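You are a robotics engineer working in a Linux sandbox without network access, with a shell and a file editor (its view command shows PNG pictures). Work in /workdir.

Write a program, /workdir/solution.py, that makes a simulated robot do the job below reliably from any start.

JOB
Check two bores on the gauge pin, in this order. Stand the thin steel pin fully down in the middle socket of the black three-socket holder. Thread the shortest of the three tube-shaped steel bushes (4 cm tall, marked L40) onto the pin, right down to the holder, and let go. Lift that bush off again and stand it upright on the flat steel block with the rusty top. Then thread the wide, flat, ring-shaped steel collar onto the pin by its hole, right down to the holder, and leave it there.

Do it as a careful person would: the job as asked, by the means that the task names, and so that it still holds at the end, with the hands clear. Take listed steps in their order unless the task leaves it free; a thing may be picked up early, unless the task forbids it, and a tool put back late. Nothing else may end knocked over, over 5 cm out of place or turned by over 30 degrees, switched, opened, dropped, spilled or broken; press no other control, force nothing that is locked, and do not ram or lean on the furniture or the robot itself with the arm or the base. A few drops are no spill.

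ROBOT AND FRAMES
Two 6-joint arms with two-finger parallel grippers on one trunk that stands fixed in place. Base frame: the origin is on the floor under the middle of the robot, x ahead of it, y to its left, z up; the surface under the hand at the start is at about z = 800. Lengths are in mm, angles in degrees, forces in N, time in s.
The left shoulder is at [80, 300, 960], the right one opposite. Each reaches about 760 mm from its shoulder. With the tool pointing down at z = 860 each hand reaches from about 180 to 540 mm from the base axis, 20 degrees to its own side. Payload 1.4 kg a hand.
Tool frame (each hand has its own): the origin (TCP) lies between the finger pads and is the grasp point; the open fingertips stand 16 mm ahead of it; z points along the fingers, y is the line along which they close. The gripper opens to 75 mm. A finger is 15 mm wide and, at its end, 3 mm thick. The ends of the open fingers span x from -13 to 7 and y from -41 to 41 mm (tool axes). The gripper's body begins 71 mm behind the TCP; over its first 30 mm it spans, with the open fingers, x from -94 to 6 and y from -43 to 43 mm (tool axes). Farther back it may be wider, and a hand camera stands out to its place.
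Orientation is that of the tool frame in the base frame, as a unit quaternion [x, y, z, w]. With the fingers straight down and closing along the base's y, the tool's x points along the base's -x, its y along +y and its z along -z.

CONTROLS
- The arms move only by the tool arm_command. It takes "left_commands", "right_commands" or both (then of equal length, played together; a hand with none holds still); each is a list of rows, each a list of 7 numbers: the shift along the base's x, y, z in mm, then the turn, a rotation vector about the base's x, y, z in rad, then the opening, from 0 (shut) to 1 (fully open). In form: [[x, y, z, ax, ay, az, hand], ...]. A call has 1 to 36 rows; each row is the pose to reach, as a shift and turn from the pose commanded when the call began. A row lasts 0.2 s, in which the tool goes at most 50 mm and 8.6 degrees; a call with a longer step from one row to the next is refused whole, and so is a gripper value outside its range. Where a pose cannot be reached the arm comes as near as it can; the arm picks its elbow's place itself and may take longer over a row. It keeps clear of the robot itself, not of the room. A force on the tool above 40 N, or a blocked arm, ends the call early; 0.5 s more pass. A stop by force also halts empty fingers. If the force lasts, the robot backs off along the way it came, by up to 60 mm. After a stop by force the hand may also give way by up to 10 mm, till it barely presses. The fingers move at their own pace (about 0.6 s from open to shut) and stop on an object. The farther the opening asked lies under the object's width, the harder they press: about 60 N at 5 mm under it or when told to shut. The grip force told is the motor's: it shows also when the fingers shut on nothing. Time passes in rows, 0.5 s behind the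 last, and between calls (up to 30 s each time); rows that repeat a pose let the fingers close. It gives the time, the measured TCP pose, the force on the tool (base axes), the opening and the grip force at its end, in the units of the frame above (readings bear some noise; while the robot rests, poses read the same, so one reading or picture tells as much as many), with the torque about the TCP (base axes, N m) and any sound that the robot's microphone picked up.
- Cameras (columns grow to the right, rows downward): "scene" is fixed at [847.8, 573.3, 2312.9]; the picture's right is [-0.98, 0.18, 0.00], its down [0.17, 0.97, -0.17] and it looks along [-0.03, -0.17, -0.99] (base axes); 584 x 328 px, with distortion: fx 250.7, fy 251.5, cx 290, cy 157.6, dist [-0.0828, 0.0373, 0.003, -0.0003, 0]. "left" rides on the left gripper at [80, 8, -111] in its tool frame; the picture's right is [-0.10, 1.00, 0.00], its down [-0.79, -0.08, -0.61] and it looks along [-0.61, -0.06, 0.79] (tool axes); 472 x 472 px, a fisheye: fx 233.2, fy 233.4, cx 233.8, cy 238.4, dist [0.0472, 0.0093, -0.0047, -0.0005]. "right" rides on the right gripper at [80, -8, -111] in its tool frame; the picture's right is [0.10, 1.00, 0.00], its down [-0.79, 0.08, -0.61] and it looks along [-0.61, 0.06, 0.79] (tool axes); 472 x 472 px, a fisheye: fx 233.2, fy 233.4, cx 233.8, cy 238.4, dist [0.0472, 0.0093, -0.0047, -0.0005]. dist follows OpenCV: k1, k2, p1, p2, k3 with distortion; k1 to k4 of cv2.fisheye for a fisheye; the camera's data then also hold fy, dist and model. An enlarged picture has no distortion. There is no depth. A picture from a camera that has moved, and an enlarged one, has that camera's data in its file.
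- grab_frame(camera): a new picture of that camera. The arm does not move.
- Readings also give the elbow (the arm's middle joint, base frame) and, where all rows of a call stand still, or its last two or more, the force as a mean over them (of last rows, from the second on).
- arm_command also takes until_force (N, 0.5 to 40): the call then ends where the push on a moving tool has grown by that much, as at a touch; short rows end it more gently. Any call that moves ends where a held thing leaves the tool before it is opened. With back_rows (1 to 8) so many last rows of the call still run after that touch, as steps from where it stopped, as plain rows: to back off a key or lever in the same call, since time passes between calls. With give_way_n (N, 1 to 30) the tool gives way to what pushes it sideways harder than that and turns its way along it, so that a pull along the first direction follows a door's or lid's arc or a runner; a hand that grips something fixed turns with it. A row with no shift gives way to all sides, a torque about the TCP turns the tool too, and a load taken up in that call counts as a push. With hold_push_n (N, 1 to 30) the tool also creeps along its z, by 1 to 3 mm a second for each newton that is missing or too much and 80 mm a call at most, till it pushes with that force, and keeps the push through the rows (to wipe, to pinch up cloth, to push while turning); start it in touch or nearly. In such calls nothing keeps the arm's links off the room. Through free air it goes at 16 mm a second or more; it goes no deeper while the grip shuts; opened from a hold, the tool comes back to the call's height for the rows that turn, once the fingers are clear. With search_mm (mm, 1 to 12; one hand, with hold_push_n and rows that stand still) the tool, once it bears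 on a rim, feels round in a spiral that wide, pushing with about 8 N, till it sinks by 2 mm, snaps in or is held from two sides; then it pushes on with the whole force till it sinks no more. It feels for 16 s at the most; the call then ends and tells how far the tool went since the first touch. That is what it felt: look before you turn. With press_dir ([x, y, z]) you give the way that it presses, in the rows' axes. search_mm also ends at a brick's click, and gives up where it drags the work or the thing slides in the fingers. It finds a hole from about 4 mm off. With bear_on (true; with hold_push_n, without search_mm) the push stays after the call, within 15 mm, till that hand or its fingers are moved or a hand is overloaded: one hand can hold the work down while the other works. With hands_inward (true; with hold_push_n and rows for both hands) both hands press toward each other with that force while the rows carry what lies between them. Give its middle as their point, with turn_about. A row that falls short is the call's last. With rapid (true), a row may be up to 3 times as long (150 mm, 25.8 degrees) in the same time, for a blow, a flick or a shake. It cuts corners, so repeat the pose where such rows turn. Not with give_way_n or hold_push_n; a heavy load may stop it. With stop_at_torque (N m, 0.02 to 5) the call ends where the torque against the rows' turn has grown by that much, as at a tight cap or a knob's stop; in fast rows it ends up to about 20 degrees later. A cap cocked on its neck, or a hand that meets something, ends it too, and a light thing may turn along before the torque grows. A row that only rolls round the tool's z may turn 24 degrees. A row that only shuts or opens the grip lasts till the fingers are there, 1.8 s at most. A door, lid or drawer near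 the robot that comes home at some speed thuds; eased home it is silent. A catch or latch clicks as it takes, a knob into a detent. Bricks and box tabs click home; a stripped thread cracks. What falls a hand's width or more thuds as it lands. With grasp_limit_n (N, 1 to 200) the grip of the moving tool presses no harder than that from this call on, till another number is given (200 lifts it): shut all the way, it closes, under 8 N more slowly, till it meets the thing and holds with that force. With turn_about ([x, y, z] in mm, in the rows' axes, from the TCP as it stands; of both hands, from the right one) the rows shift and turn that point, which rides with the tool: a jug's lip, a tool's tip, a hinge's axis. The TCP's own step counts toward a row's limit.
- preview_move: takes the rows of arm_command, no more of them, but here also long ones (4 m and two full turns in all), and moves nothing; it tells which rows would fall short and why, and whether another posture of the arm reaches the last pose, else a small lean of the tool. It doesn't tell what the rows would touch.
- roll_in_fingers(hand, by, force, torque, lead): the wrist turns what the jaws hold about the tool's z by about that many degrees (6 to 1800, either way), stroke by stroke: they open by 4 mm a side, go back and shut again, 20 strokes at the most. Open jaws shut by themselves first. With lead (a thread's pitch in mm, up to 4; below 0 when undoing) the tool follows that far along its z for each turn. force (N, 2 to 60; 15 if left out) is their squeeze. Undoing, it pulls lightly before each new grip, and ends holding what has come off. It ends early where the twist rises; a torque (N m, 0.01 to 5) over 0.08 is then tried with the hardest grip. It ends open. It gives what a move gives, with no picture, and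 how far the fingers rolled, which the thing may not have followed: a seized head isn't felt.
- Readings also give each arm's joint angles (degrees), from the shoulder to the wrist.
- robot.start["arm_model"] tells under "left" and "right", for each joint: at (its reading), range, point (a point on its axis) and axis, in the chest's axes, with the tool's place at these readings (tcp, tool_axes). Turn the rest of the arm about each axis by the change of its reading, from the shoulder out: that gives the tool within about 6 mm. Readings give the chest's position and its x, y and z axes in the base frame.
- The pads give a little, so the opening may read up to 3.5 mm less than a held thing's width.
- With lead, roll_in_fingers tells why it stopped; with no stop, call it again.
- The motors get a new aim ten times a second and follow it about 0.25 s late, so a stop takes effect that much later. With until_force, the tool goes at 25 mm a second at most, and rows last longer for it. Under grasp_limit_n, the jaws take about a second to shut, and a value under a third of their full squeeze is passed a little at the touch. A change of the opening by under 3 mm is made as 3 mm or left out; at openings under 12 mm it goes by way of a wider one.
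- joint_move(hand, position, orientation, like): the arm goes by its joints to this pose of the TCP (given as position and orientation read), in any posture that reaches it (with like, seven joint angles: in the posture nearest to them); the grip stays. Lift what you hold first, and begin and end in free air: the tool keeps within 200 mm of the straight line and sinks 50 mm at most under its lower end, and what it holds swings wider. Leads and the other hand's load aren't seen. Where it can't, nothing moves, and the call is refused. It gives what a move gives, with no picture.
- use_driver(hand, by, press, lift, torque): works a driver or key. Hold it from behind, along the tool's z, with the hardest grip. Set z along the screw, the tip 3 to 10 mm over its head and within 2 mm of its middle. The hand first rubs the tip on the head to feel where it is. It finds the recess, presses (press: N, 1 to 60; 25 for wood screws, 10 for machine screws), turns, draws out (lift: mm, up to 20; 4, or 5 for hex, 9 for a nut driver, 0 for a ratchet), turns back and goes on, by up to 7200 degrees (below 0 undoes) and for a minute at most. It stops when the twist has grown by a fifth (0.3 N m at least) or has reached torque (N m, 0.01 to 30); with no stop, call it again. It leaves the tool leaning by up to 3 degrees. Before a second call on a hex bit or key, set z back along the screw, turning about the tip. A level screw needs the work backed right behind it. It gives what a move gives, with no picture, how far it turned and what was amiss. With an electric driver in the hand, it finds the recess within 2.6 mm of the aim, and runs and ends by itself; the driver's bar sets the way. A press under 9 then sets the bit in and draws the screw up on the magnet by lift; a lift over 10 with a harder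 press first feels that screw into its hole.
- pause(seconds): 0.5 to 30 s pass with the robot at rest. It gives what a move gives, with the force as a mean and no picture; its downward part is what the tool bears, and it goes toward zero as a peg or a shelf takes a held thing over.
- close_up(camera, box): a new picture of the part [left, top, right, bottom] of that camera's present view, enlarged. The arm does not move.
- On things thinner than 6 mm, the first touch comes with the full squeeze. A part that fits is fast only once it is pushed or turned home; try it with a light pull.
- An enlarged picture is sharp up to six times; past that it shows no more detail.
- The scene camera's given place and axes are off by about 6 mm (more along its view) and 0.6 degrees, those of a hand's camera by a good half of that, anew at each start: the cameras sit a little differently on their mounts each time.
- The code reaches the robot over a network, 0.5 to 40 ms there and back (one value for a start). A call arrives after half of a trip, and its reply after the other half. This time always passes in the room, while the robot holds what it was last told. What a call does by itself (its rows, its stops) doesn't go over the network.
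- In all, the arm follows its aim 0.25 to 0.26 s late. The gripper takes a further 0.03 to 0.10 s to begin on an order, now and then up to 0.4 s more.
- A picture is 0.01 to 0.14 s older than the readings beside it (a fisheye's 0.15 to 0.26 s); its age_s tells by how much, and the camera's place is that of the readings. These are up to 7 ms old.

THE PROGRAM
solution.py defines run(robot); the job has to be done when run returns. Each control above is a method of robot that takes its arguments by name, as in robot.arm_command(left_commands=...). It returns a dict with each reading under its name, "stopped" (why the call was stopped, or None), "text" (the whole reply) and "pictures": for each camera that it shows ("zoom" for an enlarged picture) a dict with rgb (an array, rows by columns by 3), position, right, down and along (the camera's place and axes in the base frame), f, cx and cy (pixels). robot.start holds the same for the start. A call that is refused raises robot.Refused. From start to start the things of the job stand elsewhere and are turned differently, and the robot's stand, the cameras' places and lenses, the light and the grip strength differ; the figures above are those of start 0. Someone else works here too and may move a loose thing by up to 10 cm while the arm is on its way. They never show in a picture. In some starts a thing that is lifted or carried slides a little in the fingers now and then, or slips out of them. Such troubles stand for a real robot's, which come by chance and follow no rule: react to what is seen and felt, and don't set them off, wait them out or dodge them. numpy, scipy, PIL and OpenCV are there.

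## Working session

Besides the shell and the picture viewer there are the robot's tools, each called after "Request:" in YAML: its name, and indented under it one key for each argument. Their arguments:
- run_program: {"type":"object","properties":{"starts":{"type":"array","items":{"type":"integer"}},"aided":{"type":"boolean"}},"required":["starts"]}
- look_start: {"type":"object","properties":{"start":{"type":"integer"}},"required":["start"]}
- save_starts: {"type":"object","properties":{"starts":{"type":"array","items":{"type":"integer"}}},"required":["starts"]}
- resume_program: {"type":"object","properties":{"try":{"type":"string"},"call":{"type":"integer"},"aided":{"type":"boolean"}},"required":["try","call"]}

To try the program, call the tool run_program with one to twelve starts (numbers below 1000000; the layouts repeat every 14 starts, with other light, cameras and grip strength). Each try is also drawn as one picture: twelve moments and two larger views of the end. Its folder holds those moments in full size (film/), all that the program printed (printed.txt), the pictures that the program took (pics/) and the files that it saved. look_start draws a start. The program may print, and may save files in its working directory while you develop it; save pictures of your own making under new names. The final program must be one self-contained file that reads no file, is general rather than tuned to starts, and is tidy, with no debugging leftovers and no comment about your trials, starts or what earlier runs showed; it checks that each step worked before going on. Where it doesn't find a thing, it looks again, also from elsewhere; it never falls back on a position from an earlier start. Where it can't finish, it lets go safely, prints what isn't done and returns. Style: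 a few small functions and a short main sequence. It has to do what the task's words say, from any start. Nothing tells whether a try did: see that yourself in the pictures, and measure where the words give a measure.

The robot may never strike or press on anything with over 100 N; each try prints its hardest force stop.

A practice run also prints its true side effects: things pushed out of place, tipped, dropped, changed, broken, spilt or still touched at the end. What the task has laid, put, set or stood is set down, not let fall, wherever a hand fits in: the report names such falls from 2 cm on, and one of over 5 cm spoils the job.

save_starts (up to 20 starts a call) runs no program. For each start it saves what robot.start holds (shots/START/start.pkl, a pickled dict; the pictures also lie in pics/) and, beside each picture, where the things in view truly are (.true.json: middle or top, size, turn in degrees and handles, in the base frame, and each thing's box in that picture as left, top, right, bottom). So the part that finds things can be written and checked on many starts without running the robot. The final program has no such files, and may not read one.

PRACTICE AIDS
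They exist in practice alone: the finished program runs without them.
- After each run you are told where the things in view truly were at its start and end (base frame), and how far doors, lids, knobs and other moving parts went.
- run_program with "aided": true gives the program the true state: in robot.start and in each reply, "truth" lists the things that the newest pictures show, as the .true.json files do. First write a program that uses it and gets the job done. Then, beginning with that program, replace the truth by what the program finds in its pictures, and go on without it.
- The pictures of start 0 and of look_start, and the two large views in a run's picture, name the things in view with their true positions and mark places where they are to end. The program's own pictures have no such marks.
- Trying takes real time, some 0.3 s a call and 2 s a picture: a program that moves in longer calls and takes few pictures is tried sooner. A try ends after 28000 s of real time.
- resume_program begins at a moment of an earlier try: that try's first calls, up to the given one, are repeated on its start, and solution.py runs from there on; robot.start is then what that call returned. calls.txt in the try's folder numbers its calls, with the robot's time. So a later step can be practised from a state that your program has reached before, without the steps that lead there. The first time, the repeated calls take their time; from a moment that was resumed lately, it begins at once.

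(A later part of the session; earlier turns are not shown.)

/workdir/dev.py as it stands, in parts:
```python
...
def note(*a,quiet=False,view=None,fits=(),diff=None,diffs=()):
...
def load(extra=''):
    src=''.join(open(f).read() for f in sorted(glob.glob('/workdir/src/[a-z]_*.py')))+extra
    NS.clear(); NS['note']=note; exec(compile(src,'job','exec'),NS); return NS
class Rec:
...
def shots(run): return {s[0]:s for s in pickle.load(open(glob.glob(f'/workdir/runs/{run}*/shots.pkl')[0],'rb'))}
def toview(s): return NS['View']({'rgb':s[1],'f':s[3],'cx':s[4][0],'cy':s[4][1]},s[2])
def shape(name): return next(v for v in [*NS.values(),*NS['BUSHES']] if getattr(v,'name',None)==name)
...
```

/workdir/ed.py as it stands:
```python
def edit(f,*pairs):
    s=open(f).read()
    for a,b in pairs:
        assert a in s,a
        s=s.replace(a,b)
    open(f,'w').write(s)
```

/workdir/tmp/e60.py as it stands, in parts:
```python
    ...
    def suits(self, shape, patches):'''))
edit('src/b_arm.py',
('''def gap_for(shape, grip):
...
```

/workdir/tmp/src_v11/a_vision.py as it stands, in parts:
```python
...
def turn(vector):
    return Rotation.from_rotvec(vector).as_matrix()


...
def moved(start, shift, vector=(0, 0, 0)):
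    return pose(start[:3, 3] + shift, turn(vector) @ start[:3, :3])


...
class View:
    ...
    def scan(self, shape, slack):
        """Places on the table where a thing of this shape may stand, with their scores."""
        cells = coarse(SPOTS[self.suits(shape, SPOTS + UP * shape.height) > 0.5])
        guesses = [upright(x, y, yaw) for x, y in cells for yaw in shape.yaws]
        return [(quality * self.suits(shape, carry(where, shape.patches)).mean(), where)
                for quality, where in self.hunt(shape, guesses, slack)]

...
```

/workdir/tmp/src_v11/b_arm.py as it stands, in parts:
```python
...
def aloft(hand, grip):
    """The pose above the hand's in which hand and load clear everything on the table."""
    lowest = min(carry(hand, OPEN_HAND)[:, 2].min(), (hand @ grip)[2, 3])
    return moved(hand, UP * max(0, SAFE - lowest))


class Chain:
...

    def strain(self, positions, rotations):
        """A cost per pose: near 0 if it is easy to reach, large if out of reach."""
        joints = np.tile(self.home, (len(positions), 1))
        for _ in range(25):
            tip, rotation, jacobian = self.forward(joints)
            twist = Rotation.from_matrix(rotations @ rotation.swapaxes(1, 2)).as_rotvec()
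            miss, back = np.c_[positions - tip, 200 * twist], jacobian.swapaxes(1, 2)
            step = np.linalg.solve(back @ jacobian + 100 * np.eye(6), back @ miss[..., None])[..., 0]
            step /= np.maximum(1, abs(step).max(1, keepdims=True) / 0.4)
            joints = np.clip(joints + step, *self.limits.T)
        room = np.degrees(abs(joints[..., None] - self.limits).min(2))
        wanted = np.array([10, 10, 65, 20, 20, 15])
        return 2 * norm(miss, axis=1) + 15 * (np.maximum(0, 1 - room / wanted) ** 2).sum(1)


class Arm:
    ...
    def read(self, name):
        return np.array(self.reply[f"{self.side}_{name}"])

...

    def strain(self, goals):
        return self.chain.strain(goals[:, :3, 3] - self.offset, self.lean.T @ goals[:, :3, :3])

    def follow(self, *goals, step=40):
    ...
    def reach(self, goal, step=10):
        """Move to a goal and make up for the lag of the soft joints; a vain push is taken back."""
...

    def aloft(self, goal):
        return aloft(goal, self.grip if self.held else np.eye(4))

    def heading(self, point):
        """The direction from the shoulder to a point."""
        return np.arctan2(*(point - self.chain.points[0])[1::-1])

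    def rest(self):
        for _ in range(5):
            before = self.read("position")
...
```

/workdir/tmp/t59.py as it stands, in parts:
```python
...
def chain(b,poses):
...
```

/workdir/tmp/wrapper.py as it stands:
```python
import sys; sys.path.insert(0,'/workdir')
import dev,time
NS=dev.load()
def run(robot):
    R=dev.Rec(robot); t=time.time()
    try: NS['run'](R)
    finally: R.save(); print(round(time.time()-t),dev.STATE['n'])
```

View /workdir/runs/055_start406/v016.jpg

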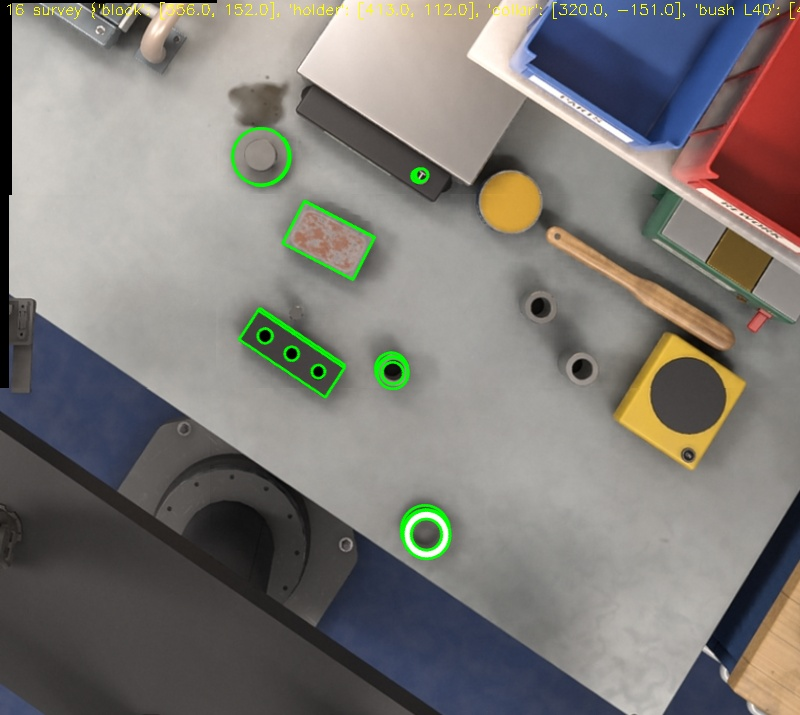

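```bash
cd /workdir; python - <<'E'
import pickle,numpy as np,glob,re,json,sys
sys.path.insert(0,'.')
import dev
NS=dev.load(); NS['note']=lambda *a,**k:None
s=dev.shots('055_start406')[16]; v=dev.toview(s)
for q,w in sorted(v.scan(NS['PIN'],(10,2)),key=lambda f:-f[0])[:10]: print('%.2f'%q,w[:3,3].round())
np.set_printoptions(precision=0,suppress=True,linewidth=200)
for run,c,side in (('051_start311',99,'right'),('052_start316',35,'left'),('045_start115',94,'right'),('051_start302',192,'right')):
    log=pickle.load(open(f'runs/{run}/log.pkl','rb')); print(run)
    for i in range(c-6,c+9):
        n,a,r=log[i]
        if side+'_position' in r:
            cm=a.get(side+'_commands')
            print(' ',i,n,len(cm) if cm else '',np.array(cm[-1][:3]) if cm else '',np.array(r[side+'_position']),'F',np.array(r[side+'_force']),np.array(r[side+'_joint angles']),'OOR' if 'out of reach' in r.get('text','') else '')
    print(''.join(l[:140].rstrip()+'\n' for l in open(f'runs/{run}/notes.txt') if c-12<int(l[1:].split()[0])<c+9))
E
ls shots/0 shots/0/pics; head -c 600 shots/0/pics/000_scene.true.json
```

```text
0.56 [688. 101. 801.]
0.51 [687. 100. 801.]
0.39 [263. 167. 799.]
0.31 [590. 257. 800.]
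0.31 [594. 265. 800.]
0.28 [650. 297. 802.]
0.27 [ 593. -197.  800.]
0.20 [554. 111. 800.]
0.07 [577. 156. 801.]
0.07 [ 632. -110.  800.]
051_start311
  93 arm_command 2 [0. 0. 2.] [646. -27. 830.] F [-7. -3.  0.] [26. 64.  0. 49. 21. 94.  1.] 
  96 arm_command 2 [0. 0. 0.] [646. -28. 830.] F [-6. -3. -0.] [26. 65.  0. 49. 21. 94.  1.] 
  97 arm_command 11 [ 0.  0. 95.] [640. -31. 909.] F [-2. -1. -2.] [26. 66.  0. 27. 44. 94.  1.] 
  99 arm_command 11 [-164.  178.   16.] [638. -32. 920.] F [-4. -2. -2.] [26. 69.  0. 18. 50. 94.  1.] OOR
  100 arm_command 9 [-46. -19.  50.] [592. -51. 958.] F [ 8.  3. -1.] [26. 47.  0. 50. 42. 94.  1.] 
  101 joint_move   [ 357. -304.  969.] F [ 6.  1. -0.] [-0. 16.  0. 89. 76. 91. -0.] 
  102 arm_command 17 [119. 451. -44.] [469. 141. 915.] F [ -9. -11.  -4.] [48. 47.  0. 61. 28. 93.  2.] 
  103 pause   [469. 140. 915.] F [-3. -4. -2.] [48. 47.  0. 61. 28. 93.  2.] 
  107 arm_command 3 [ 2.  3. -7.] [470. 141. 895.] F [ 4.  3. -3.] [48. 47.  0. 67. 21. 93.  2.] 
[89 119s] look [0.87] d[-0.1  0.1  1.3] r[-0.3  0.2  0. ]
[94 123s] look [0.8] d[-0.1 -0.   0.3] r[ 0.1 -0.1  0. ]
[94 123s] grasp error [-0.66 -0.26 -1.68]
[95 123s] lengths [0.77 0.67 0.63]
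[96 125s] width 38.4
[98 128s] grip 0.66 d[-0.7 -0.3 -0.5] r[-0.   0.4  5.1]
[99 130s] unwind right [25.8 69.   0.  18.  50.5 93.7  0.7]
[104 138s] spot holder 0.77 d[-3.8 -2.5  2. ] r[ 0.8 -0.7  2.1]
[105 138s] grip 0.61 d[0.1 0.2 0.1] r[ 0.1 -0.2 -3.6]
[106 138s] look [0.77 0.57] d[ 0.1 -0.2  0.1] r[ 0.  -0.1 -0. ] d[-0.5 -1.5 -0.1] r[-2.1  0.5  0.1]
[106 138s] lower [-2.85 -3.93 53.18] [2.54 1.98] [-3.  -3.6 -1.8]

052_start316
  29 arm_command 2 [ 1. -0.  4.] [557. 298. 842.] F [ 1. -0.  0.] [ 2. 53.  0. 58. 54. 94.  2.] 
  30 arm_command 2 [ 1. -1.  4.] [558. 298. 845.] F [ 6. -1. -0.] [ 2. 53.  0. 58. 55. 94.  2.] 
  31 arm_command 2 [ 1. -1.  2.] [558. 297. 845.] F [ 5. -0. -0.] [ 2. 53.  0. 58. 55. 94.  2.] 
  32 arm_command 2 [ 1. -0.  2.] [558. 297. 845.] F [ 3. -1. -1.] [ 2. 53.  0. 58. 55. 94.  2.] 
  34 arm_command 2 [0. 0. 0.] [558. 297. 845.] F [-1. -1.  0.] [ 2. 53.  0. 58. 55. 94.  2.] 
  35 arm_command 11 [ 0.  0. 95.] [555. 297. 932.] F [10.  0. -0.] [ 2. 60.  0. 24. 83. 94.  2.] 
  37 arm_command 9 [ -86. -168.    8.] [471. 131. 953.] F [-9.  5. -5.] [24. 22.  0. 86. 44. 94.  1.] 
  38 pause   [470. 131. 950.] F [-8.  5. -4.] [24. 23.  0. 86. 44. 94.  1.] 
  39 pause   [469. 132. 949.] F [-7.  4. -4.] [24. 23.  0. 86. 45. 94.  1.] 
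  40 pause   [470. 131. 952.] F [-8.  4. -4.] [24. 23.  0. 85. 45. 94.  1.] 
  41 pause   [470. 131. 952.] F [-7.  4. -4.] [24. 23.  0. 85. 45. 94.  1.] 
[28 44s] look [0.89] d[-0.5  0.1  0.6] r[ 0.1 -0.  -1.6]
[28 44s] total [-17.63  19.58   5.27] [-3.33 -5.23 -0.01]
[28 44s] grasp error [-0.57  0.26 -4.03]
[33 48s] look [0.91] d[ 0.3 -0.3  0.2] r[-0.1 -0.2  0.8]
[33 48s] total [-17.74  19.85   5.07] [-3.25 -5.04 -0.01]
[33 48s] grasp error [-0.67  0.13 -1.73]
[34 49s] width 15.9
[36 52s] grip 0.76 d[ 0.3  0.2 -0.3] r[ 0.   0.2 -0. ]
[42 59s] spot holder 0.92 d[11.6  7.2 -4.4] r[ 1.5 -1.3 -0.8]
[42 59s] total [-25.65  16.72   9.9 ] [-4.73 -3.75  0.92]
[43 59s] grip 0.73 d[-0.5  0.2  0.5] r[-0.2 -0.3 -0. ]

045_start115
  89 arm_command 13 [-77. 290.  27.] [478. 141. 926.] F [ 0. -0. -3.] [ 44.  55.   0.  42.  43.  77. -17.] 
  90 pause   [479. 141. 926.] F [-5. -4. -4.] [ 44.  55.   0.  42.  43.  77. -17.] 
  94 arm_command 4 [ -5.   5. -10.] [475. 144. 917.] F [ 3.  3. -2.] [ 45.  62.   0.  31.  51.  78. -18.] 
  96 arm_command 4 [ -2.   2. -10.] [474. 147. 910.] F [-2. -3. -3.] [ 45.  62.   0.  32.  50.  78. -18.] 
  98 arm_command 4 [ -1.  -1. -10.] [469. 143. 878.] F [ 5.  5. -4.] [ 45.  62.   0.  38.  46.  78. -18.] 
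  100 arm_command 4 [  2.   3. -12.] [470. 145. 867.] F [-1. -2. -5.] [ 46.  57.   0.  52.  34.  79. -18.] 
  102 arm_command 4 [  2.   2. -12.] [475. 150. 872.] F [ 2.  3. -2.] [ 46.  58.   0.  49.  35.  79. -18.] 
[83 714s] spot holder 0.77 d[1.9 5.2 4.5] r[ 1.5 -0.9  2.4]
[84 714s] grip 0.80 d[ 0.3  0.7 -0.9] r[ 2.  -1.4  8.3]
[85 714s] look [0.77 0.71] d[-0.  -0.1  0.1] r[-0.  -0.1 -0. ] d[ 0.2  0.2 -0.1] r[ 0.1 -0.   0.1]
[85 714s] lower [ 5.63 -4.11 70.09] [-1.11 -3.47] [-4.6 -4.4 -4.4]
[87 720s] look [0.76 0.68] d[-0.6  0.4 -0.5] r[ 0.1 -0.1  0.1] d[-0.1 -0.1  0.1] r[ 0.1 -0.1  1.8]
[87 720s] lower [ 2.4  -1.6  61.92] [ 0.27 -0.61] [ 3.1  3.3 -1.6]
[89 722s] look [0.74 0.69] d[-0.3  0.4  0.3] r[0.  0.1 0. ] d[ 0.1  0.2 -0.1] r[ 0.  -0.  -1.2]
[89 722s] lower [ 1.09  0.91 53.84] [0.03 0.06] [-2.4 -3.2 -2.9]
[91 724s] wider holder 0.57 0.57 d[-0. -0.  0.] r[ 0. -0. -0.]
[91 724s] look [0.57 0.75] d[0.2 0.2 0.9] r[ 0.1 -1.3 -0.2] d[-0.1 -0.  -0. ] r[-0.1  0.2 -0. ]
[91 724s] lower [-2.82 -3.74 21.83] [3.09 1.77] [ 4.9  4.8 -3.5]
[93 728s] wider holder 0.56 0.56 d[-0.  0.  0.] r[ 0.  0. -0.]
[93 728s] look [0.56 0.76] d[-0.1  0.4 -0.5] r[-0.4  0.7  0.2] d[-0.1 -0.2  0.1] r[0.1 0.  0.9]
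[93 728s] lower [-1.44 -2.26 11.15] [-0.92 -0.56] [-0.8 -1.7 -4.7]
[95 732s] wider holder 0.59 0.59 d[-0. -0. -0.] r[-0.  0.  0.]
[95 732s] look [0.59 0.75] d[ 0.6 -0.5  0.2] r[ 0.3  0.3 -0.1] d[ 0. -0. -0.] r[-0.   0.   0.3]
[95 732s] lower [ 2.52  3.28 15.38] [-1.77 -0.7 ] [ 1.7  2.6 -1.5]
[97 735s] wider holder 0.58 0.58 d[0. 0. 0.] r[ 0.  0. -0.]
[97 735s] look [0.58 0.75] d[-0.  -0.5 -1. ] r[-0.2 -0.2 -0. ] d[ 0.  0. -0.] r[ 0. -0. -0.]
[97 735s] lower [0.39 2.37 8.47] [-0.66 -0.53] [-4.1 -4.1 -2.6]
[99 739s] wider holder 0.58 0.58 d[ 0.  0. -0.] r[-0. -0. -0.]
[99 739s] look [0.58 0.76] d[ 0.4 -0.4  0. ] r[ 0.   0.1 -0. ] d[-0.  0.  0.] r[-0. -0. -0.]
[99 739s] lower [-1.21  0.85  0.88] [-0.25 -0.02] [ 0.7  0.1 -0.2]

051_start302
  186 arm_command 2 [ 0. -1. -0.] [576.  72. 827.] F [-5. -3. -0.] [34. 62.  0. 55. 18. 80. -7.] 
  187 arm_command 2 [1. 2. 4.] [575.  73. 829.] F [-12.  -8.   0.] [34. 62.  0. 55. 19. 80. -7.] 
  188 arm_command 2 [1. 1. 2.] [577.  74. 832.] F [1. 2. 1.] [34. 62.  0. 54. 19. 80. -7.] 
  191 arm_command 2 [0. 0. 0.] [577.  74. 832.] F [3. 3. 1.] [34. 62.  0. 54. 19. 80. -7.] 
  192 arm_command 11 [ 0.  0. 95.] [573.  72. 917.] F [ 7.  4. -0.] [34. 61.  0. 36. 40. 80. -7.] 
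  194 arm_command 6 [-98.  62.   9.] [472. 130. 905.] F [ 6.  6. -1.] [46. 47.  0. 63. 27. 89.  1.] 
  195 pause   [472. 130. 904.] F [ 6.  6. -2.] [46. 47.  0. 63. 27. 89.  1.] 
  199 arm_command 2 [-4. -1. -0.] [470. 129. 904.] F [ 6.  5. -2.] [46. 42.  0. 75. 14. 88.  1.] 
[184 267s] look [0.85] d[ 1.3 -2.3 -1.3] r[ 0.   0.1 -0.3]
[184 267s] grasp error [-0.34  2.14  2.63]
[189 271s] look [0.87] d[-0.4  0.9  0.8] r[-0.  -0.1 -0. ]
[189 271s] grasp error [ 1.05 -0.71  0.18]
[190 271s] lengths [0.85 0.7  0.67]
[191 274s] width 39.4
[193 276s] grip 0.70 d[ 0.5 -1.4  0. ] r[ -0.5  -0.4 -17.8]
[196 280s] spot holder 0.82 d[-4.8 -1.7  0.7] r[ 0.  -0.1 -2.9]
[197 280s] grip 0.68 d[ 0.2  0.3 -0.7] r[-1.4  1.2 -0. ]
[198 280s] look [0.8  0.66] d[ 0.   0.1 -0. ] r[ 0.  -0.  -0.1] d[ 0.4  0.2 -0.6] r[-0.7  0.4  0. ]
[198 280s] lower [ 1.89 -1.8  40.71] [3.56 4.67] [ 5.6  5.7 -1.9]
[200 285s] look [0.77 0.61] d[-0.4  0.2  0.5] r[ 0.3 -0.1  0.1] d[-1.  -1.5  1.2] r[ 0.8 -0.8  0. ]
[200 285s] lower [ 1.39 -2.22 40.54] [-0.75 -0.53] [ 6.1  5.3 -2.1]

shots/0:
pics
start.pkl

shots/0/pics:
000_left.json
000_left.png
000_left.true.json
000_right.json
000_right.png
000_right.true.json
000_scene.json
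000_scene.png
000_scene.true.json
{"time_s": 0.0, "things": [{"name": "gauge pin", "centre": [478.0, 142.0, 830.0], "size": [17.0, 17.0, 60.0], "yaw": 94.0, "tilt": 0, "foot_top_z": [800.0, 860.0]}, {"name": "middle pin socket", "top": [430.0, 118.0, 806.0], "size": [17.0, 17.0], "yaw": -90.0}, {"name": "steel bush", "centre": [485.0, 2.0, 820.0], "size": [40.0, 40.0, 40.0], "yaw": -141.0, "tilt": 0, "foot_top_z": [800.0, 840.0], "box": [326, 96, 334, 105]}, {"name": "front middle pallet nest", "top": [1473.0, 865.0, 820.0], "size": [81.0, 81.0], "yaw": -90.0}, {"name": "flat steel block", "centre": [573.0, 157.0, 817.0], "siz
```

```bash
cd /workdir; cat ed.py; python - <<'E'
from ed import edit
edit('src/b_arm.py',
('''    def strain(self, positions, rotations):
        """A cost per pose: near 0 if it is easy to reach, large if out of reach."""
        joints = np.tile(self.home, (len(positions), 1))
''','''    def solve(self, positions, rotations):
        """The joint angles that come nearest to each pose, and by how much they miss it."""
        joints = np.tile(self.home, (len(positions), 1))
'''),
('''        room = np.degrees(abs(joints[..., None] - self.limits).min(2))
        wanted = np.array([10, 10, 65, 20, 20, 15])
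        return 2 * norm(miss, axis=1) + 15 * (np.maximum(0, 1 - room / wanted) ** 2).sum(1)
''','''        return joints, norm(miss, axis=1)
'''),
('''    def strain(self, goals):
        return self.chain.strain(goals[:, :3, 3] - self.offset, self.lean.T @ goals[:, :3, :3])
''','''    def solve(self, goals):
        return self.chain.solve(goals[:, :3, 3] - self.offset, self.lean.T @ goals[:, :3, :3])

    def strain(self, goals):
        """A cost per pose: near 0 if it is easy to reach, large if out of reach."""
        joints, miss = self.solve(goals)
        room = np.degrees(abs(joints[..., None] - self.chain.limits).min(2))
        wanted = np.array([10, 10, 65, 20, 20, 15])
        return 2 * miss + 15 * (np.maximum(0, 1 - room / wanted) ** 2).sum(1)
'''),
('''    def aloft(self, goal):
        return aloft(goal, self.grip if self.held else np.eye(4))
''','''    def aloft(self, goal):
        """Above a goal, drawn in till the elbow is bent: a stretched arm misreads its force."""
        goal = aloft(goal, self.grip if self.held else np.eye(4))
        outward = turn(UP * self.heading(goal[:3, 3]))[:, 0]
        goals = np.array([moved(goal, -way * outward) for way in range(0, 150, 5)])
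        elbows = np.degrees(self.solve(goals)[0][:, 2])
        note("drawn in", goal[:3, 3].round(), 5 * np.argmax(elbows > 36), quiet=elbows[0] > 36)
        return goals[np.argmax(elbows > 36)]
'''))
E
grep -n "aloft\|strain" src/*.py; cat tmp/wrapper_res.py; cat build.py
python - <<'E'
import pickle,numpy as np,glob,sys
sys.path.insert(0,'/workdir')
import os; os.chdir('/workdir')
import dev
NS=dev.load(); NS['note']=lambda *a,**k:None
from scipy.spatial.transform import Rotation as R
for run in ('055_start406','051_start311','052_start316','051_start302'):
    log=pickle.load(open(f'runs/{run}/log.pkl','rb'))
    for s in ('left','right'):
        ch=NS['Chain'](log[0][2],s)
        rs=[r for n,a,r in log if s+'_position' in r and r[s+'_joint angles'][3]<50]
        if not rs: continue
        j,m=ch.solve(np.array([r[s+'_position'] for r in rs]),R.from_quat([r[s+'_orientation'] for r in rs]).as_matrix())
        print(run,s,[(round(r[s+'_joint angles'][3]),round(e)) for r,e in zip(rs,np.degrees(j[:,2]))][:12])
E
```

```text
def edit(f,*pairs):
    s=open(f).read()
    for a,b in pairs:
        assert a in s,a
        s=s.replace(a,b)
    open(f,'w').write(s)
src/b_arm.py:38:def aloft(hand, grip):
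src/b_arm.py:126:    def strain(self, goals):
src/b_arm.py:162:    def aloft(self, goal):
src/b_arm.py:164:        goal = aloft(goal, self.grip if self.held else np.eye(4))
src/b_arm.py:187:            self.follow(self.aloft(self.pose), moved(self.aloft(easy), 20 * UP), step=30)
src/b_arm.py:188:        goal = self.aloft(goal)
src/b_arm.py:189:        self.follow(self.aloft(self.pose), goal, step=30)
src/c_bench.py:108:        above = np.array([aloft(goal, grip) for goal in goals])
src/c_bench.py:109:        cost = arm.strain(np.vstack([goals, above])).reshape(2, -1).max(0)
src/d_steps.py:54:        goals = np.array([arm.aloft(pose(centre, tool_axes(heading, pitch)) @ upright(0, 0, roll, -100))
src/d_steps.py:56:        cost = arm.strain(goals) + pitches / 10
src/d_steps.py:132:    arm.follow(arm.aloft(arm.pose), step=10)
import sys; sys.path.insert(0,'/workdir'); sys.path.insert(0,'/workdir/tmp')
import dev,time,resume,numpy as np
NS=dev.load()
CASES={75:('033_start75',76,(471,229),(456,-27)),91:('033_start91',76,(555,142),(584,-115)),67:('030_start67',149,(448,149),(489,-189)),119:('041_start119',70,(555,142),(584,-115)),115:('041_start115',70,(572,290),(645,-31))}
def run(robot):
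    if open('/workdir/tmp/case.txt').read().startswith('collar'): return collar(robot)
    return bush(robot)
def collar(robot):
    R,b=resume.setup(robot,'044_start115',NS,360); t=time.time(); before=b.before
    b.seats[NS['PIN']]=(NS['HOLDER'],6); b.seats[NS['BUSH']]=(NS['BLOCK'],35); b.vacant={NS[k]:NS['upright'](*p) for k,p in dict(PIN=(572,290),BUSH=(641,-50),COLLAR=(484,-31)).items()}
    def act(b,*a):
        b.before=before; NS['transfer'](b,*a)
    try:
        print(NS['persist'](b,act,*NS['STEPS'][3][1:])); NS['persist'](b,NS['finish'])
    finally: R.save(); print(round(time.time()-t),dev.STATE['n'])
def bush(robot):
    key=int(open('/workdir/tmp/case.txt').read()); run,first,pin,bush=CASES[key]
    R,b=resume.setup(robot,run,NS,first); t=time.time(); before=b.before
    b.seats[NS['PIN']]=(NS['HOLDER'],6); b.vacant={NS['PIN']:NS['upright'](*pin),NS['BUSH']:NS['upright'](*bush)}
    b.misses=[(NS['BUSH'],NS['upright'](*p)) for p in {75:[(577,-258),(611,-171)],91:[(615,-260),(650,-180)],67:[(605,-325),(640,-245)],119:[(615,-260),(650,-180)],115:[(665,-172),(700,-92)]}[key]]*4
    def act(b,*a):
        b.before=before; NS['transfer'](b,*a)
    try:
        print(NS['persist'](b,act,*NS['STEPS'][1][1:])); NS['persist'](b,NS['finish'])
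    finally: R.save(); print(round(time.time()-t),dev.STATE['n'])
"""concatenate src/ into a self-contained solution.py without the note() calls"""
import glob,ast
src=''.join(open(f).read() for f in sorted(glob.glob('/workdir/src/[a-z]_*.py')))
lines=[l for l in src.split('\n') if not l.strip().startswith('note(')]
out='\n'.join(lines); ast.parse(out); assert 'note(' not in out
open('/workdir/solution.py','w').write(out); print(len(lines),'lines; longest',max(map(len,lines)))
055_start406 left [(18, 16), (19, 20), (25, 24), (25, 26), (25, 26), (25, 26), (25, 25), (25, 25), (25, 25), (27, 27), (29, 29), (29, 29)]
051_start311 right [(39, 39), (39, 38), (44, 45), (45, 45), (45, 45), (45, 45), (49, 49), (50, 50), (50, 49), (49, 49), (49, 49), (27, 27)]
052_start316 left [(24, 26)]
051_start302 left [(50, 49)]
051_start302 right [(38, 38), (37, 37), (47, 47), (47, 47), (47, 47), (47, 47), (36, 36)]
```

```bash
cd /workdir; cat > solution.py <<'E'
import sys; sys.path.insert(0,'/workdir')
import dev,time,pickle,numpy as np
NS=dev.load()
def run(robot):
    first=pickle.load(open('/workdir/runs/055_start406/log.pkl','rb'))[0][2]
    now=robot.start
    R=dev.Rec(robot); R.start=first
    b=NS['Bench'](R)
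    for arm in b.arms: arm.reply=now; arm.gap=41
    try: print(NS['persist'](b,NS['finish']))
    finally:
        for n,a,r in R.log: print(n,r.get('left_position'),r.get('left_joint angles'),r.get('stopped'),'out of reach' in r.get('text',''))
E
```

```text
(no output)
```

Request:
resume_program:
  try: "055_start406"
  call: 23

```text
start 406: the program ran to its end; ended at 53 s after 8 calls; force stops 1, the hardest at 40 N; side effects: none; picture: runs/056_start406/film.png
truly, at the start (base frame, mm): gauge pin middle [478.0, 142.0, 830.0], turned 94.0 degrees; middle pin socket top [430.0, 118.0, 806.0], turned -90.0 degrees; steel bush middle [485.0, 2.0, 820.0], turned -141.0 degrees; front middle pallet nest top [1473.0, 865.0, 820.0], turned -90.0 degrees; flat steel block middle [573.0, 157.0, 817.0], turned 96.0 degrees; steel collar middle [339.0, -143.0, 811.0], turned 75.0 degrees; pin holder middle [430.0, 118.0, 815.0], turned -90.0 degrees; field meter on key middle [599.0, -355.0, 841.0], slid to -0.0 (shut 0.0, open 2.0); flanged stub middle [615.0, 288.0, 822.0], turned -90.0 degrees; steel bush middle [615.0, -187.0, 830.0], turned -84.0 degrees; field meter middle [650.0, -317.0, 821.0], turned -90.0 degrees; steel bush middle [650.0, -107.0, 825.0], turned -92.0 degrees; wire brush middle [740.0, -202.0, 820.0], turned -88.0 degrees; tare key middle [703.0, 106.0, 850.0], slid to -0.0 (shut 0.0, open 2.0); demagnetiser switch middle [789.0, -344.0, 836.0], turned to -22.0 degrees (shut -22.0, open 22.0); height gauge middle [590.0, -670.0, 1047.0], turned -90.0 degrees
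truly, at the end (base frame, mm): gauge pin middle [478.0, 142.0, 830.0], turned 94.0 degrees; middle pin socket top [430.0, 118.0, 806.0], turned -90.0 degrees; steel bush middle [485.0, 2.0, 820.0], turned -141.0 degrees; front middle pallet nest top [1473.0, 865.0, 820.0], turned -90.0 degrees; flat steel block middle [573.0, 157.0, 817.0], turned 96.0 degrees; steel collar middle [339.0, -143.0, 811.0], turned 75.0 degrees; pin holder middle [430.0, 118.0, 815.0], turned -90.0 degrees; field meter on key middle [599.0, -355.0, 841.0], slid to -0.0 (shut 0.0, open 2.0); gauge zero button middle [531.0, -652.0, 1093.0], slid to -0.0 (shut 0.0, open 4.0); flanged stub middle [615.0, 288.0, 822.0], turned -90.0 degrees; gauge on button middle [531.0, -688.0, 1093.0], slid to -0.0 (shut 0.0, open 4.0); gauge probe middle [565.0, -670.0, 1055.0], slid to 0.0 (shut 0.0, open 105.0)
truly, parts that move: field meter on key slides from 0 (shut) to 2 (open) mm: -0 at the start, -0 to -0 on the way, -0 at the end; tare key slides from 0 (shut) to 2 (open) mm: -0 at the start, -0 to -0 on the way, -0 at the end; demagnetiser switch turns from -22 (shut) to 22 (open) degrees: -22 at the start, -22 to -22 on the way, -22 at the end; gauge probe slides from 0 (shut) to 105 (open) mm: 0 at the start, 0 to 0 on the way, 0 at the end; gauge zero button slides from 0 (shut) to 4 (open) mm: -0 at the start, -0 to -0 on the way, -0 at the end; gauge on button slides from 0 (shut) to 4 (open) mm: -0 at the start, -0 to -0 on the way, -0 at the end
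True
start [659.4, 113.6, 867.7] [17.3, 70.2, 0.0, 25.2, 47.5, 90.6, 1.6] None False
pause [659.4, 113.6, 867.7] [17.3, 70.2, 0.0, 25.2, 47.5, 90.6, 1.6] None False
arm_command [636.3, 120.6, 917.7] [17.4, 57.1, 0.0, 39.5, 45.9, 90.6, 1.6] None False
arm_command [235.1, 398.4, 964.7] [-29.5, -6.7, 0.0, 114.2, 71.5, 90.0, 0.5] None False
pause [235.1, 398.4, 964.6] [-29.5, -6.7, 0.0, 114.2, 71.6, 90.0, 0.5] None False
pause [235.0, 398.4, 964.6] [-29.5, -6.7, 0.0, 114.3, 71.6, 90.0, 0.5] None False
arm_command [235.0, 398.4, 964.6] [-29.5, -6.7, 0.0, 114.3, 71.6, 90.0, 0.5] None False
arm_command [234.9, 398.4, 964.6] [-29.5, -6.7, 0.0, 114.3, 71.6, 90.0, 0.5] None False
pause [234.9, 398.3, 964.6] [-29.5, -6.7, 0.0, 114.3, 71.6, 90.0, 0.5] None False
```

```bash
cd /workdir; cp tmp/wrapper.py solution.py; cat tmp/brief.sh
```

```text
#!/bin/bash
# brief notes of a run between two call numbers
awk -v a=${2:-0} -v b=${3:-9999} '{n=substr($1,2)+0; if(n>=a&&n<=b) print}' runs/$1*/notes.txt | grep -v -E "\] (fallen|lower|dip|sink|total|rise|aside)" | sed -E "s/'(holder|block|collar|bush L40)': \[[-0-9., ]*\],? ?//g; s/\"stub's flange\": \[[-0-9., ]*\],? ?//; s/\} \[\[.*/}/; s/ +/ /g; s/; the commanded.*//" | cut -c1-120
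```

Request:
run_program:
  starts: [406,311,316]

```text
start 406: the program ran to its end; ended at 552 s after 341 calls; force stops 0; side effects: none; picture: runs/057_start406/film.png
truly, at the start (base frame, mm): gauge pin middle [478.0, 142.0, 830.0], turned 94.0 degrees; middle pin socket top [430.0, 118.0, 806.0], turned -90.0 degrees; steel bush middle [485.0, 2.0, 820.0], turned -141.0 degrees; front middle pallet nest top [1473.0, 865.0, 820.0], turned -90.0 degrees; flat steel block middle [573.0, 157.0, 817.0], turned 96.0 degrees; steel collar middle [339.0, -143.0, 811.0], turned 75.0 degrees; pin holder middle [430.0, 118.0, 815.0], turned -90.0 degrees; field meter on key middle [599.0, -355.0, 841.0], slid to -0.0 (shut 0.0, open 2.0); flanged stub middle [615.0, 288.0, 822.0], turned -90.0 degrees; steel bush middle [615.0, -187.0, 830.0], turned -84.0 degrees; field meter middle [650.0, -317.0, 821.0], turned -90.0 degrees; steel bush middle [650.0, -107.0, 825.0], turned -92.0 degrees; wire brush middle [740.0, -202.0, 820.0], turned -88.0 degrees; tare key middle [703.0, 106.0, 850.0], slid to -0.0 (shut 0.0, open 2.0); demagnetiser switch middle [789.0, -344.0, 836.0], turned to -22.0 degrees (shut -22.0, open 22.0); height gauge middle [590.0, -670.0, 1047.0], turned -90.0 degrees
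truly, at the end (base frame, mm): gauge pin middle [421.0, 123.0, 836.0], turned 58.0 degrees; middle pin socket top [421.0, 123.0, 806.0], turned -90.0 degrees; steel bush middle [572.0, 156.0, 855.0], turned -121.0 degrees; front middle pallet nest top [1473.0, 865.0, 820.0], turned -90.0 degrees; flat steel block middle [573.0, 157.0, 817.0], turned 96.0 degrees; steel collar middle [422.0, 124.0, 841.0], turned 57.0 degrees; pin holder middle [421.0, 123.0, 815.0], turned -90.0 degrees; field meter on key middle [599.0, -355.0, 841.0], slid to -0.0 (shut 0.0, open 2.0); gauge zero button middle [531.0, -652.0, 1093.0], slid to -0.0 (shut 0.0, open 4.0); flanged stub middle [615.0, 288.0, 822.0], turned -90.0 degrees; gauge on button middle [531.0, -688.0, 1093.0], slid to -0.0 (shut 0.0, open 4.0); gauge probe middle [565.0, -670.0, 1055.0], slid to 0.0 (shut 0.0, open 105.0)
truly, parts that move: field meter on key slides from 0 (shut) to 2 (open) mm: -0 at the start, -0 to -0 on the way, -0 at the end; tare key slides from 0 (shut) to 2 (open) mm: -0 at the start, -0 to -0 on the way, -0 at the end; demagnetiser switch turns from -22 (shut) to 22 (open) degrees: -22 at the start, -22 to -22 on the way, -22 at the end; gauge probe slides from 0 (shut) to 105 (open) mm: 0 at the start, 0 to 0 on the way, 0 at the end; gauge zero button slides from 0 (shut) to 4 (open) mm: -0 at the start, -0 to -0 on the way, -0 at the end; gauge on button slides from 0 (shut) to 4 (open) mm: -0 at the start, -0 to -0 on the way, -0 at the end
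Trouble: lost sight of the pin
Trouble: no hand gets at the pin
Trouble: the pin is not where it seemed to be
Trouble: this bush is one of the longer two
Done.
679 341

start 311: the program ran to its end; ended at 513 s after 344 calls; force stops 0; side effects: none; picture: runs/057_start311/film.png
truly, at the start (base frame, mm): gauge pin middle [572.0, 290.0, 830.0], turned -88.0 degrees; middle pin socket top [480.0, 133.0, 806.0], turned -90.0 degrees; steel bush middle [645.0, -31.0, 820.0], turned -84.0 degrees; front middle pallet nest top [1523.0, 865.0, 820.0], turned -90.0 degrees; flat steel block middle [559.0, 157.0, 817.0], turned 73.0 degrees; steel collar middle [488.0, -17.0, 811.0], turned -76.0 degrees; field meter on key middle [649.0, -340.0, 841.0], slid to -0.0 (shut 0.0, open 2.0); steel bush middle [665.0, -172.0, 830.0], turned -84.0 degrees; field meter middle [700.0, -302.0, 821.0], turned -90.0 degrees; steel bush middle [700.0, -92.0, 825.0], turned -92.0 degrees; wire brush middle [790.0, -187.0, 820.0], turned -88.0 degrees; demagnetiser switch middle [839.0, -344.0, 836.0], turned to -22.0 degrees (shut -22.0, open 22.0); height gauge middle [640.0, -670.0, 1047.0], turned -90.0 degrees; pin holder middle [480.0, 133.0, 815.0], turned -90.0 degrees
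truly, at the end (base frame, mm): gauge pin middle [472.0, 140.0, 836.0], turned -111.0 degrees; middle pin socket top [472.0, 140.0, 806.0], turned -89.0 degrees; steel bush middle [591.0, 67.0, 855.0], turned -83.0 degrees; front middle pallet nest top [1523.0, 865.0, 820.0], turned -90.0 degrees; flat steel block middle [589.0, 69.0, 817.0], turned 80.0 degrees; steel collar middle [471.0, 141.0, 841.0], turned -110.0 degrees; pin holder middle [472.0, 140.0, 815.0], turned -89.0 degrees; field meter on key middle [649.0, -340.0, 841.0], slid to -0.0 (shut 0.0, open 2.0)
truly, parts that move: field meter on key slides from 0 (shut) to 2 (open) mm: -0 at the start, -0 to -0 on the way, -0 at the end; demagnetiser switch turns from -22 (shut) to 22 (open) degrees: -22 at the start, -22 to -22 on the way, -22 at the end; tare key slides from 0 (shut) to 2 (open) mm: -0 at the start, -0 to -0 on the way, -0 at the end
Trouble: the left arm was stopped: stopped in row 5 (left hand): the held thing left the tool; the commanded pose is now the measured one
Trouble: the block is not where it seemed to be
Trouble: the left arm was stopped: stopped in row 8 (left hand): the held thing left the tool; the commanded pose is now the measured one
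Done.
628 344

start 316: the program ran to its end; ended at 337 s after 242 calls; force stops 0; side effects: none; picture: runs/057_start316/film.png
truly, at the start (base frame, mm): gauge pin middle [557.0, 298.0, 830.0], turned 126.0 degrees; middle pin socket top [480.0, 122.0, 806.0], turned -90.0 degrees; steel bush middle [551.0, 18.0, 820.0], turned -105.0 degrees; front middle pallet nest top [1523.0, 865.0, 820.0], turned -90.0 degrees; flat steel block middle [621.0, 142.0, 817.0], turned -100.0 degrees; steel collar middle [444.0, -54.0, 811.0], turned 82.0 degrees; pin holder middle [480.0, 122.0, 815.0], turned -90.0 degrees; field meter on key middle [649.0, -351.0, 841.0], slid to -0.0 (shut 0.0, open 2.0); flanged stub middle [665.0, 292.0, 822.0], turned -90.0 degrees; steel bush middle [665.0, -183.0, 830.0], turned -84.0 degrees; field meter middle [700.0, -313.0, 821.0], turned -90.0 degrees; steel bush middle [700.0, -103.0, 825.0], turned -92.0 degrees; wire brush middle [790.0, -198.0, 820.0], turned -88.0 degrees; tare key middle [753.0, 110.0, 850.0], slid to -0.0 (shut 0.0, open 2.0); demagnetiser switch middle [839.0, -344.0, 836.0], turned to -22.0 degrees (shut -22.0, open 22.0)
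truly, at the end (base frame, mm): gauge pin middle [466.0, 128.0, 836.0], turned 101.0 degrees; middle pin socket top [466.0, 128.0, 806.0], turned -91.0 degrees; steel bush middle [621.0, 142.0, 855.0], turned -110.0 degrees; front middle pallet nest top [1523.0, 865.0, 820.0], turned -90.0 degrees; flat steel block middle [621.0, 142.0, 817.0], turned -100.0 degrees; steel collar middle [467.0, 127.0, 841.0], turned 55.0 degrees; pin holder middle [466.0, 128.0, 815.0], turned -91.0 degrees; field meter on key middle [649.0, -351.0, 841.0], slid to -0.0 (shut 0.0, open 2.0)
truly, parts that move: field meter on key slides from 0 (shut) to 2 (open) mm: -0 at the start, -0 to -0 on the way, -0 at the end; tare key slides from 0 (shut) to 2 (open) mm: -0 at the start, -0 to -0 on the way, -0 at the end; demagnetiser switch turns from -22 (shut) to 22 (open) degrees: -22 at the start, -22 to -22 on the way, -22 at the end
Done.
437 242
```

```bash
cd /workdir; tmp/brief.sh 057_start406 0 150 | grep -v "\] look\|wider" ; grep -h "drawn in" runs/057*/notes.txt | cut -c1-80; python - <<'E'
import pickle,numpy as np,glob
for d in sorted(glob.glob('runs/057*')):
    log=pickle.load(open(d+'/log.pkl','rb'))
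    print(d,min((r[s+'_joint angles'][3],i,s) for i,(n,a,r) in enumerate(log) for s in('left','right') if s+'_joint angles' in r),sum('out of reach' in r.get('text','') for n,a,r in log))
E
```

```text
[16 13s] survey {'pin': [688.0, 101.0]}
[16 13s] plan pin left 45.65 pitch 45.00 [413. 112. 806.] False
[16 13s] drawn in [688. 101. 911.] 20
[20 35s] spot pin 0.40 d[ 21. -34.9 16.6] r[1.2 3.2 4.1]
[22 37s] TROUBLE lost sight of the pin
[24 41s] drawn in [659. 105. 911.] 20
[27 45s] drawn in [644. 109. 920.] 5
[37 52s] survey {'pin': [522.0, 96.0, 'lying'], }
[37 52s] plan pin left 124.60 pitch -90.00 [435. 255. 808.] True
[37 52s] TROUBLE no hand gets at the pin
[53 93s] survey {'pin': [688.0, 101.0]}
[53 93s] plan pin left 45.62 pitch 45.00 [413. 112. 806.] False
[53 93s] drawn in [688. 101. 911.] 20
[56 117s] spot pin 0.34 d[ 8.9 19.3 21.2] r[1.2 3.2 1.3]
[56 117s] TROUBLE the pin is not where it seemed to be
[71 132s] survey {}
[74 151s] survey {'pin': [505.0, 118.0], }
[74 151s] plan pin left 4.42 pitch 20.00 [435. 107. 806.] False
[77 171s] spot pin 0.88 d[-20.8 15.2 1.6] r[-1.6 -2.8 -4. ]
[87 182s] grasp error [0.2 1.68 0.42]
[88 183s] width 16.0
[90 186s] grip 0.79 d[-1.1 1.3 -0.6] r[-0.3 -0.1 3.1]
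[93 190s] spot holder 0.83 d[ 22.1 -16. 3. ] r[-0.2 -0.6 0.2]
[94 190s] grip 0.74 d[ 0.2 -0.1 -0.4] r[0.3 0.2 0. ]
[111 211s] drag [0. 0. 0.]
[113 213s] drag [ 0.4 -0.63 -0.21]
[115 215s] drag [ 0.51 -0.83 -0.58]
[117 217s] drag [ 1.91 -1.5 -0.55]
[133 233s] seat pin 0.69 d[-1.1 0.5 1. ] r[ 0.5 0.6 -0.3]
[143 241s] survey {}
[143 241s] plan bush L40 right 3.01 pitch 35.00 [405. 116. 830.] False
[146 262s] spot bush L40 0.63 d[20.3 17.9 20.7] r[ 1.5 0.2 -5.9]
[98 136s] drawn in [646. -52. 924.] 10
[100 139s] drawn in [627. -61. 924.] 10
[217 305s] drawn in [596.  53. 923.] 20
[243 352s] drawn in [600.  50. 912.] 5
[28 42s] drawn in [542. 316. 948.] 10
[30 45s] drawn in [529. 317. 948.] 5
[16 13s] drawn in [688. 101. 911.] 20
[24 41s] drawn in [659. 105. 911.] 20
[27 45s] drawn in [644. 109. 920.] 5
[53 93s] drawn in [688. 101. 911.] 20
runs/057_start311 (32.2, 224, 'left') 0
runs/057_start316 (39.9, 29, 'left') 0
runs/057_start406 (18.3, 21, 'left') 1
```

```bash
cd /workdir; cat > tmp/t70.py <<'E'
import pickle,numpy as np,glob,re,sys,os
sys.path.insert(0,'/workdir')
import dev
from multiprocessing import Pool
NS=dev.load(); NS['note']=lambda *a,**k:None
def job(d):
    try: S=pickle.load(open(d+'/shots.pkl','rb'))
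    except Exception: return None
    S=[s for s in S if s[1].shape[1]>600]
    if not S or S[0][0]>22: return None
    s=S[0]; v=dev.toview(s); out=[]
    for k in ('PIN','BUSH','COLLAR','HOLDER','BLOCK'):
        f=sorted([(q-np.linalg.norm(w[:2,3])/4000,q,w) for q,w in v.scan(NS[k],(10,2))],key=lambda f:-f[0])
        out.append((f[0][0],f[0][1],f[0][2][:2,3].round()) if f else (0,0,None))
    return d,out
if __name__=='__main__':
    ds=sorted(glob.glob('runs/03[0-9]*')+glob.glob('runs/04*')+glob.glob('runs/05[0-7]*')); seen={}
    for d in ds: seen[d.split('start')[1]]=seen.get(d.split('start')[1],[])+[d]
    pick=[next((d for d in v if os.path.exists(d+'/shots.pkl')),None) for v in seen.values()]
    with Pool(os.cpu_count()) as p: res=[r for r in p.map(job,[d for d in pick if d]) if r]
    for i,k in enumerate(('PIN','BUSH','COLLAR','HOLDER','BLOCK')):
        r=sorted(res,key=lambda r:r[1][i][0])
        print(k,len(r),'median %.2f'%r[len(r)//2][1][i][0],[(x[0].split('start')[1],round(x[1][i][0],2),round(x[1][i][1],2),None if x[1][i][2] is None else x[1][i][2].astype(int).tolist()) for x in r[:7]])
E
nproc; time OMP_NUM_THREADS=1 python tmp/t70.py; python - <<'E'
import glob,re,collections,numpy as np
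S=collections.defaultdict(list)
for f in glob.glob('/workdir/runs/0[45]*/notes.txt'):
    L=open(f).read().split('\n')
    for i,l in enumerate(L):
        m=re.match(r'\[(\d+) \d+s\] spot (.*?) (\d\.\d\d) ',l)
        if m:
            nxt=[x for x in L[i+1:i+6] if ' total ' not in x and 'drawn' not in x]
            ok=not any('TROUBLE' in x for x in nxt[:2])
            S[m[2],ok].append((float(m[3]),f.split('/')[3]+':'+m[1]))
for k,v in sorted(S.items()):
    v.sort(); print(k,len(v),v[:4] if k[1] else [x[0] for x in v])
E
```

```text
2
PIN 54 median 0.53 [('319', np.float64(0.24), np.float64(0.34), [414, -77]), ('117', np.float64(0.28), np.float64(0.45), [669, 223]), ('307', np.float64(0.28), np.float64(0.45), [697, 50]), ('312', np.float64(0.33), np.float64(0.48), [614, -4]), ('121', np.float64(0.37), np.float64(0.56), [709, 235]), ('406', np.float64(0.38), np.float64(0.56), [688, 101]), ('125', np.float64(0.39), np.float64(0.52), [311, 413])]
BUSH 54 median 0.59 [('73', np.float64(0.39), np.float64(0.57), [661, 291]), ('22', np.float64(0.42), np.float64(0.56), [553, 13]), ('91', np.float64(0.42), np.float64(0.59), [653, -186]), ('113', np.float64(0.45), np.float64(0.57), [463, -16]), ('105', np.float64(0.46), np.float64(0.61), [590, -128]), ('117', np.float64(0.48), np.float64(0.6), [454, -24]), ('112', np.float64(0.48), np.float64(0.6), [482, 15])]
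COLLAR 54 median 0.63 [('303', np.float64(0.54), np.float64(0.67), [442, -208]), ('312', np.float64(0.55), np.float64(0.64), [343, -105]), ('321', np.float64(0.55), np.float64(0.67), [456, -165]), ('87', np.float64(0.55), np.float64(0.67), [487, -22]), ('323', np.float64(0.56), np.float64(0.67), [414, -85]), ('307', np.float64(0.57), np.float64(0.69), [458, -175]), ('72', np.float64(0.57), np.float64(0.69), [415, -233])]
HOLDER 54 median 0.69 [('317', np.float64(0.55), np.float64(0.66), [427, 65]), ('112', np.float64(0.55), np.float64(0.66), [427, 131]), ('73', np.float64(0.55), np.float64(0.68), [471, 126]), ('91', np.float64(0.56), np.float64(0.67), [430, 47]), ('74', np.float64(0.57), np.float64(0.65), [353, 17]), ('322', np.float64(0.57), np.float64(0.69), [437, 133]), ('71', np.float64(0.6), np.float64(0.7), [376, 135])]
BLOCK 54 median 0.70 [('73', np.float64(0.49), np.float64(0.63), [551, 148]), ('311', np.float64(0.52), np.float64(0.66), [566, 141]), ('303', np.float64(0.52), np.float64(0.67), [581, 71]), ('22', np.float64(0.56), np.float64(0.72), [623, 138]), ('66', np.float64(0.57), np.float64(0.71), [547, -89]), ('323', np.float64(0.59), np.float64(0.72), [533, 51]), ('121', np.float64(0.59), np.float64(0.74), [572, 68])]
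('block', False) 2 [0.31, 0.73]
('block', True) 54 [(0.67, '051_start304:165'), (0.69, '041_start113:269'), (0.69, '044_start113:153'), (0.69, '052_start318:229')]
('bush L40', False) 5 [0.3, 0.45, 0.5, 0.62, 0.7]
('bush L40', True) 77 [(0.55, '041_start116:84'), (0.55, '051_start302:174'), (0.56, '052_start319:93'), (0.57, '041_start114:88')]
('collar', False) 5 [0.25, 0.39, 0.59, 0.67, 0.67]
('collar', True) 59 [(0.54, '040_start108:186'), (0.54, '047_start204:276'), (0.56, '051_start304:200'), (0.56, '052_start319:201')]
('holder', False) 8 [0.0, 0.0, 0.0, 0.29, 0.3, 0.34, 0.44, 0.71]
('holder', True) 236 [(0.45, '049_start206:202'), (0.51, '047_start204:77'), (0.63, '041_start123:223'), (0.64, '057_start311:292')]
('pin', False) 4 [0.31, 0.31, 0.34, 0.4]
('pin', True) 68 [(0.41, '051_start302:42'), (0.42, '041_start121:19'), (0.45, '052_start318:43'), (0.66, '041_start112:19')]
real	5m56.935s
user	10m39.026s
sys	0m5.272s
```

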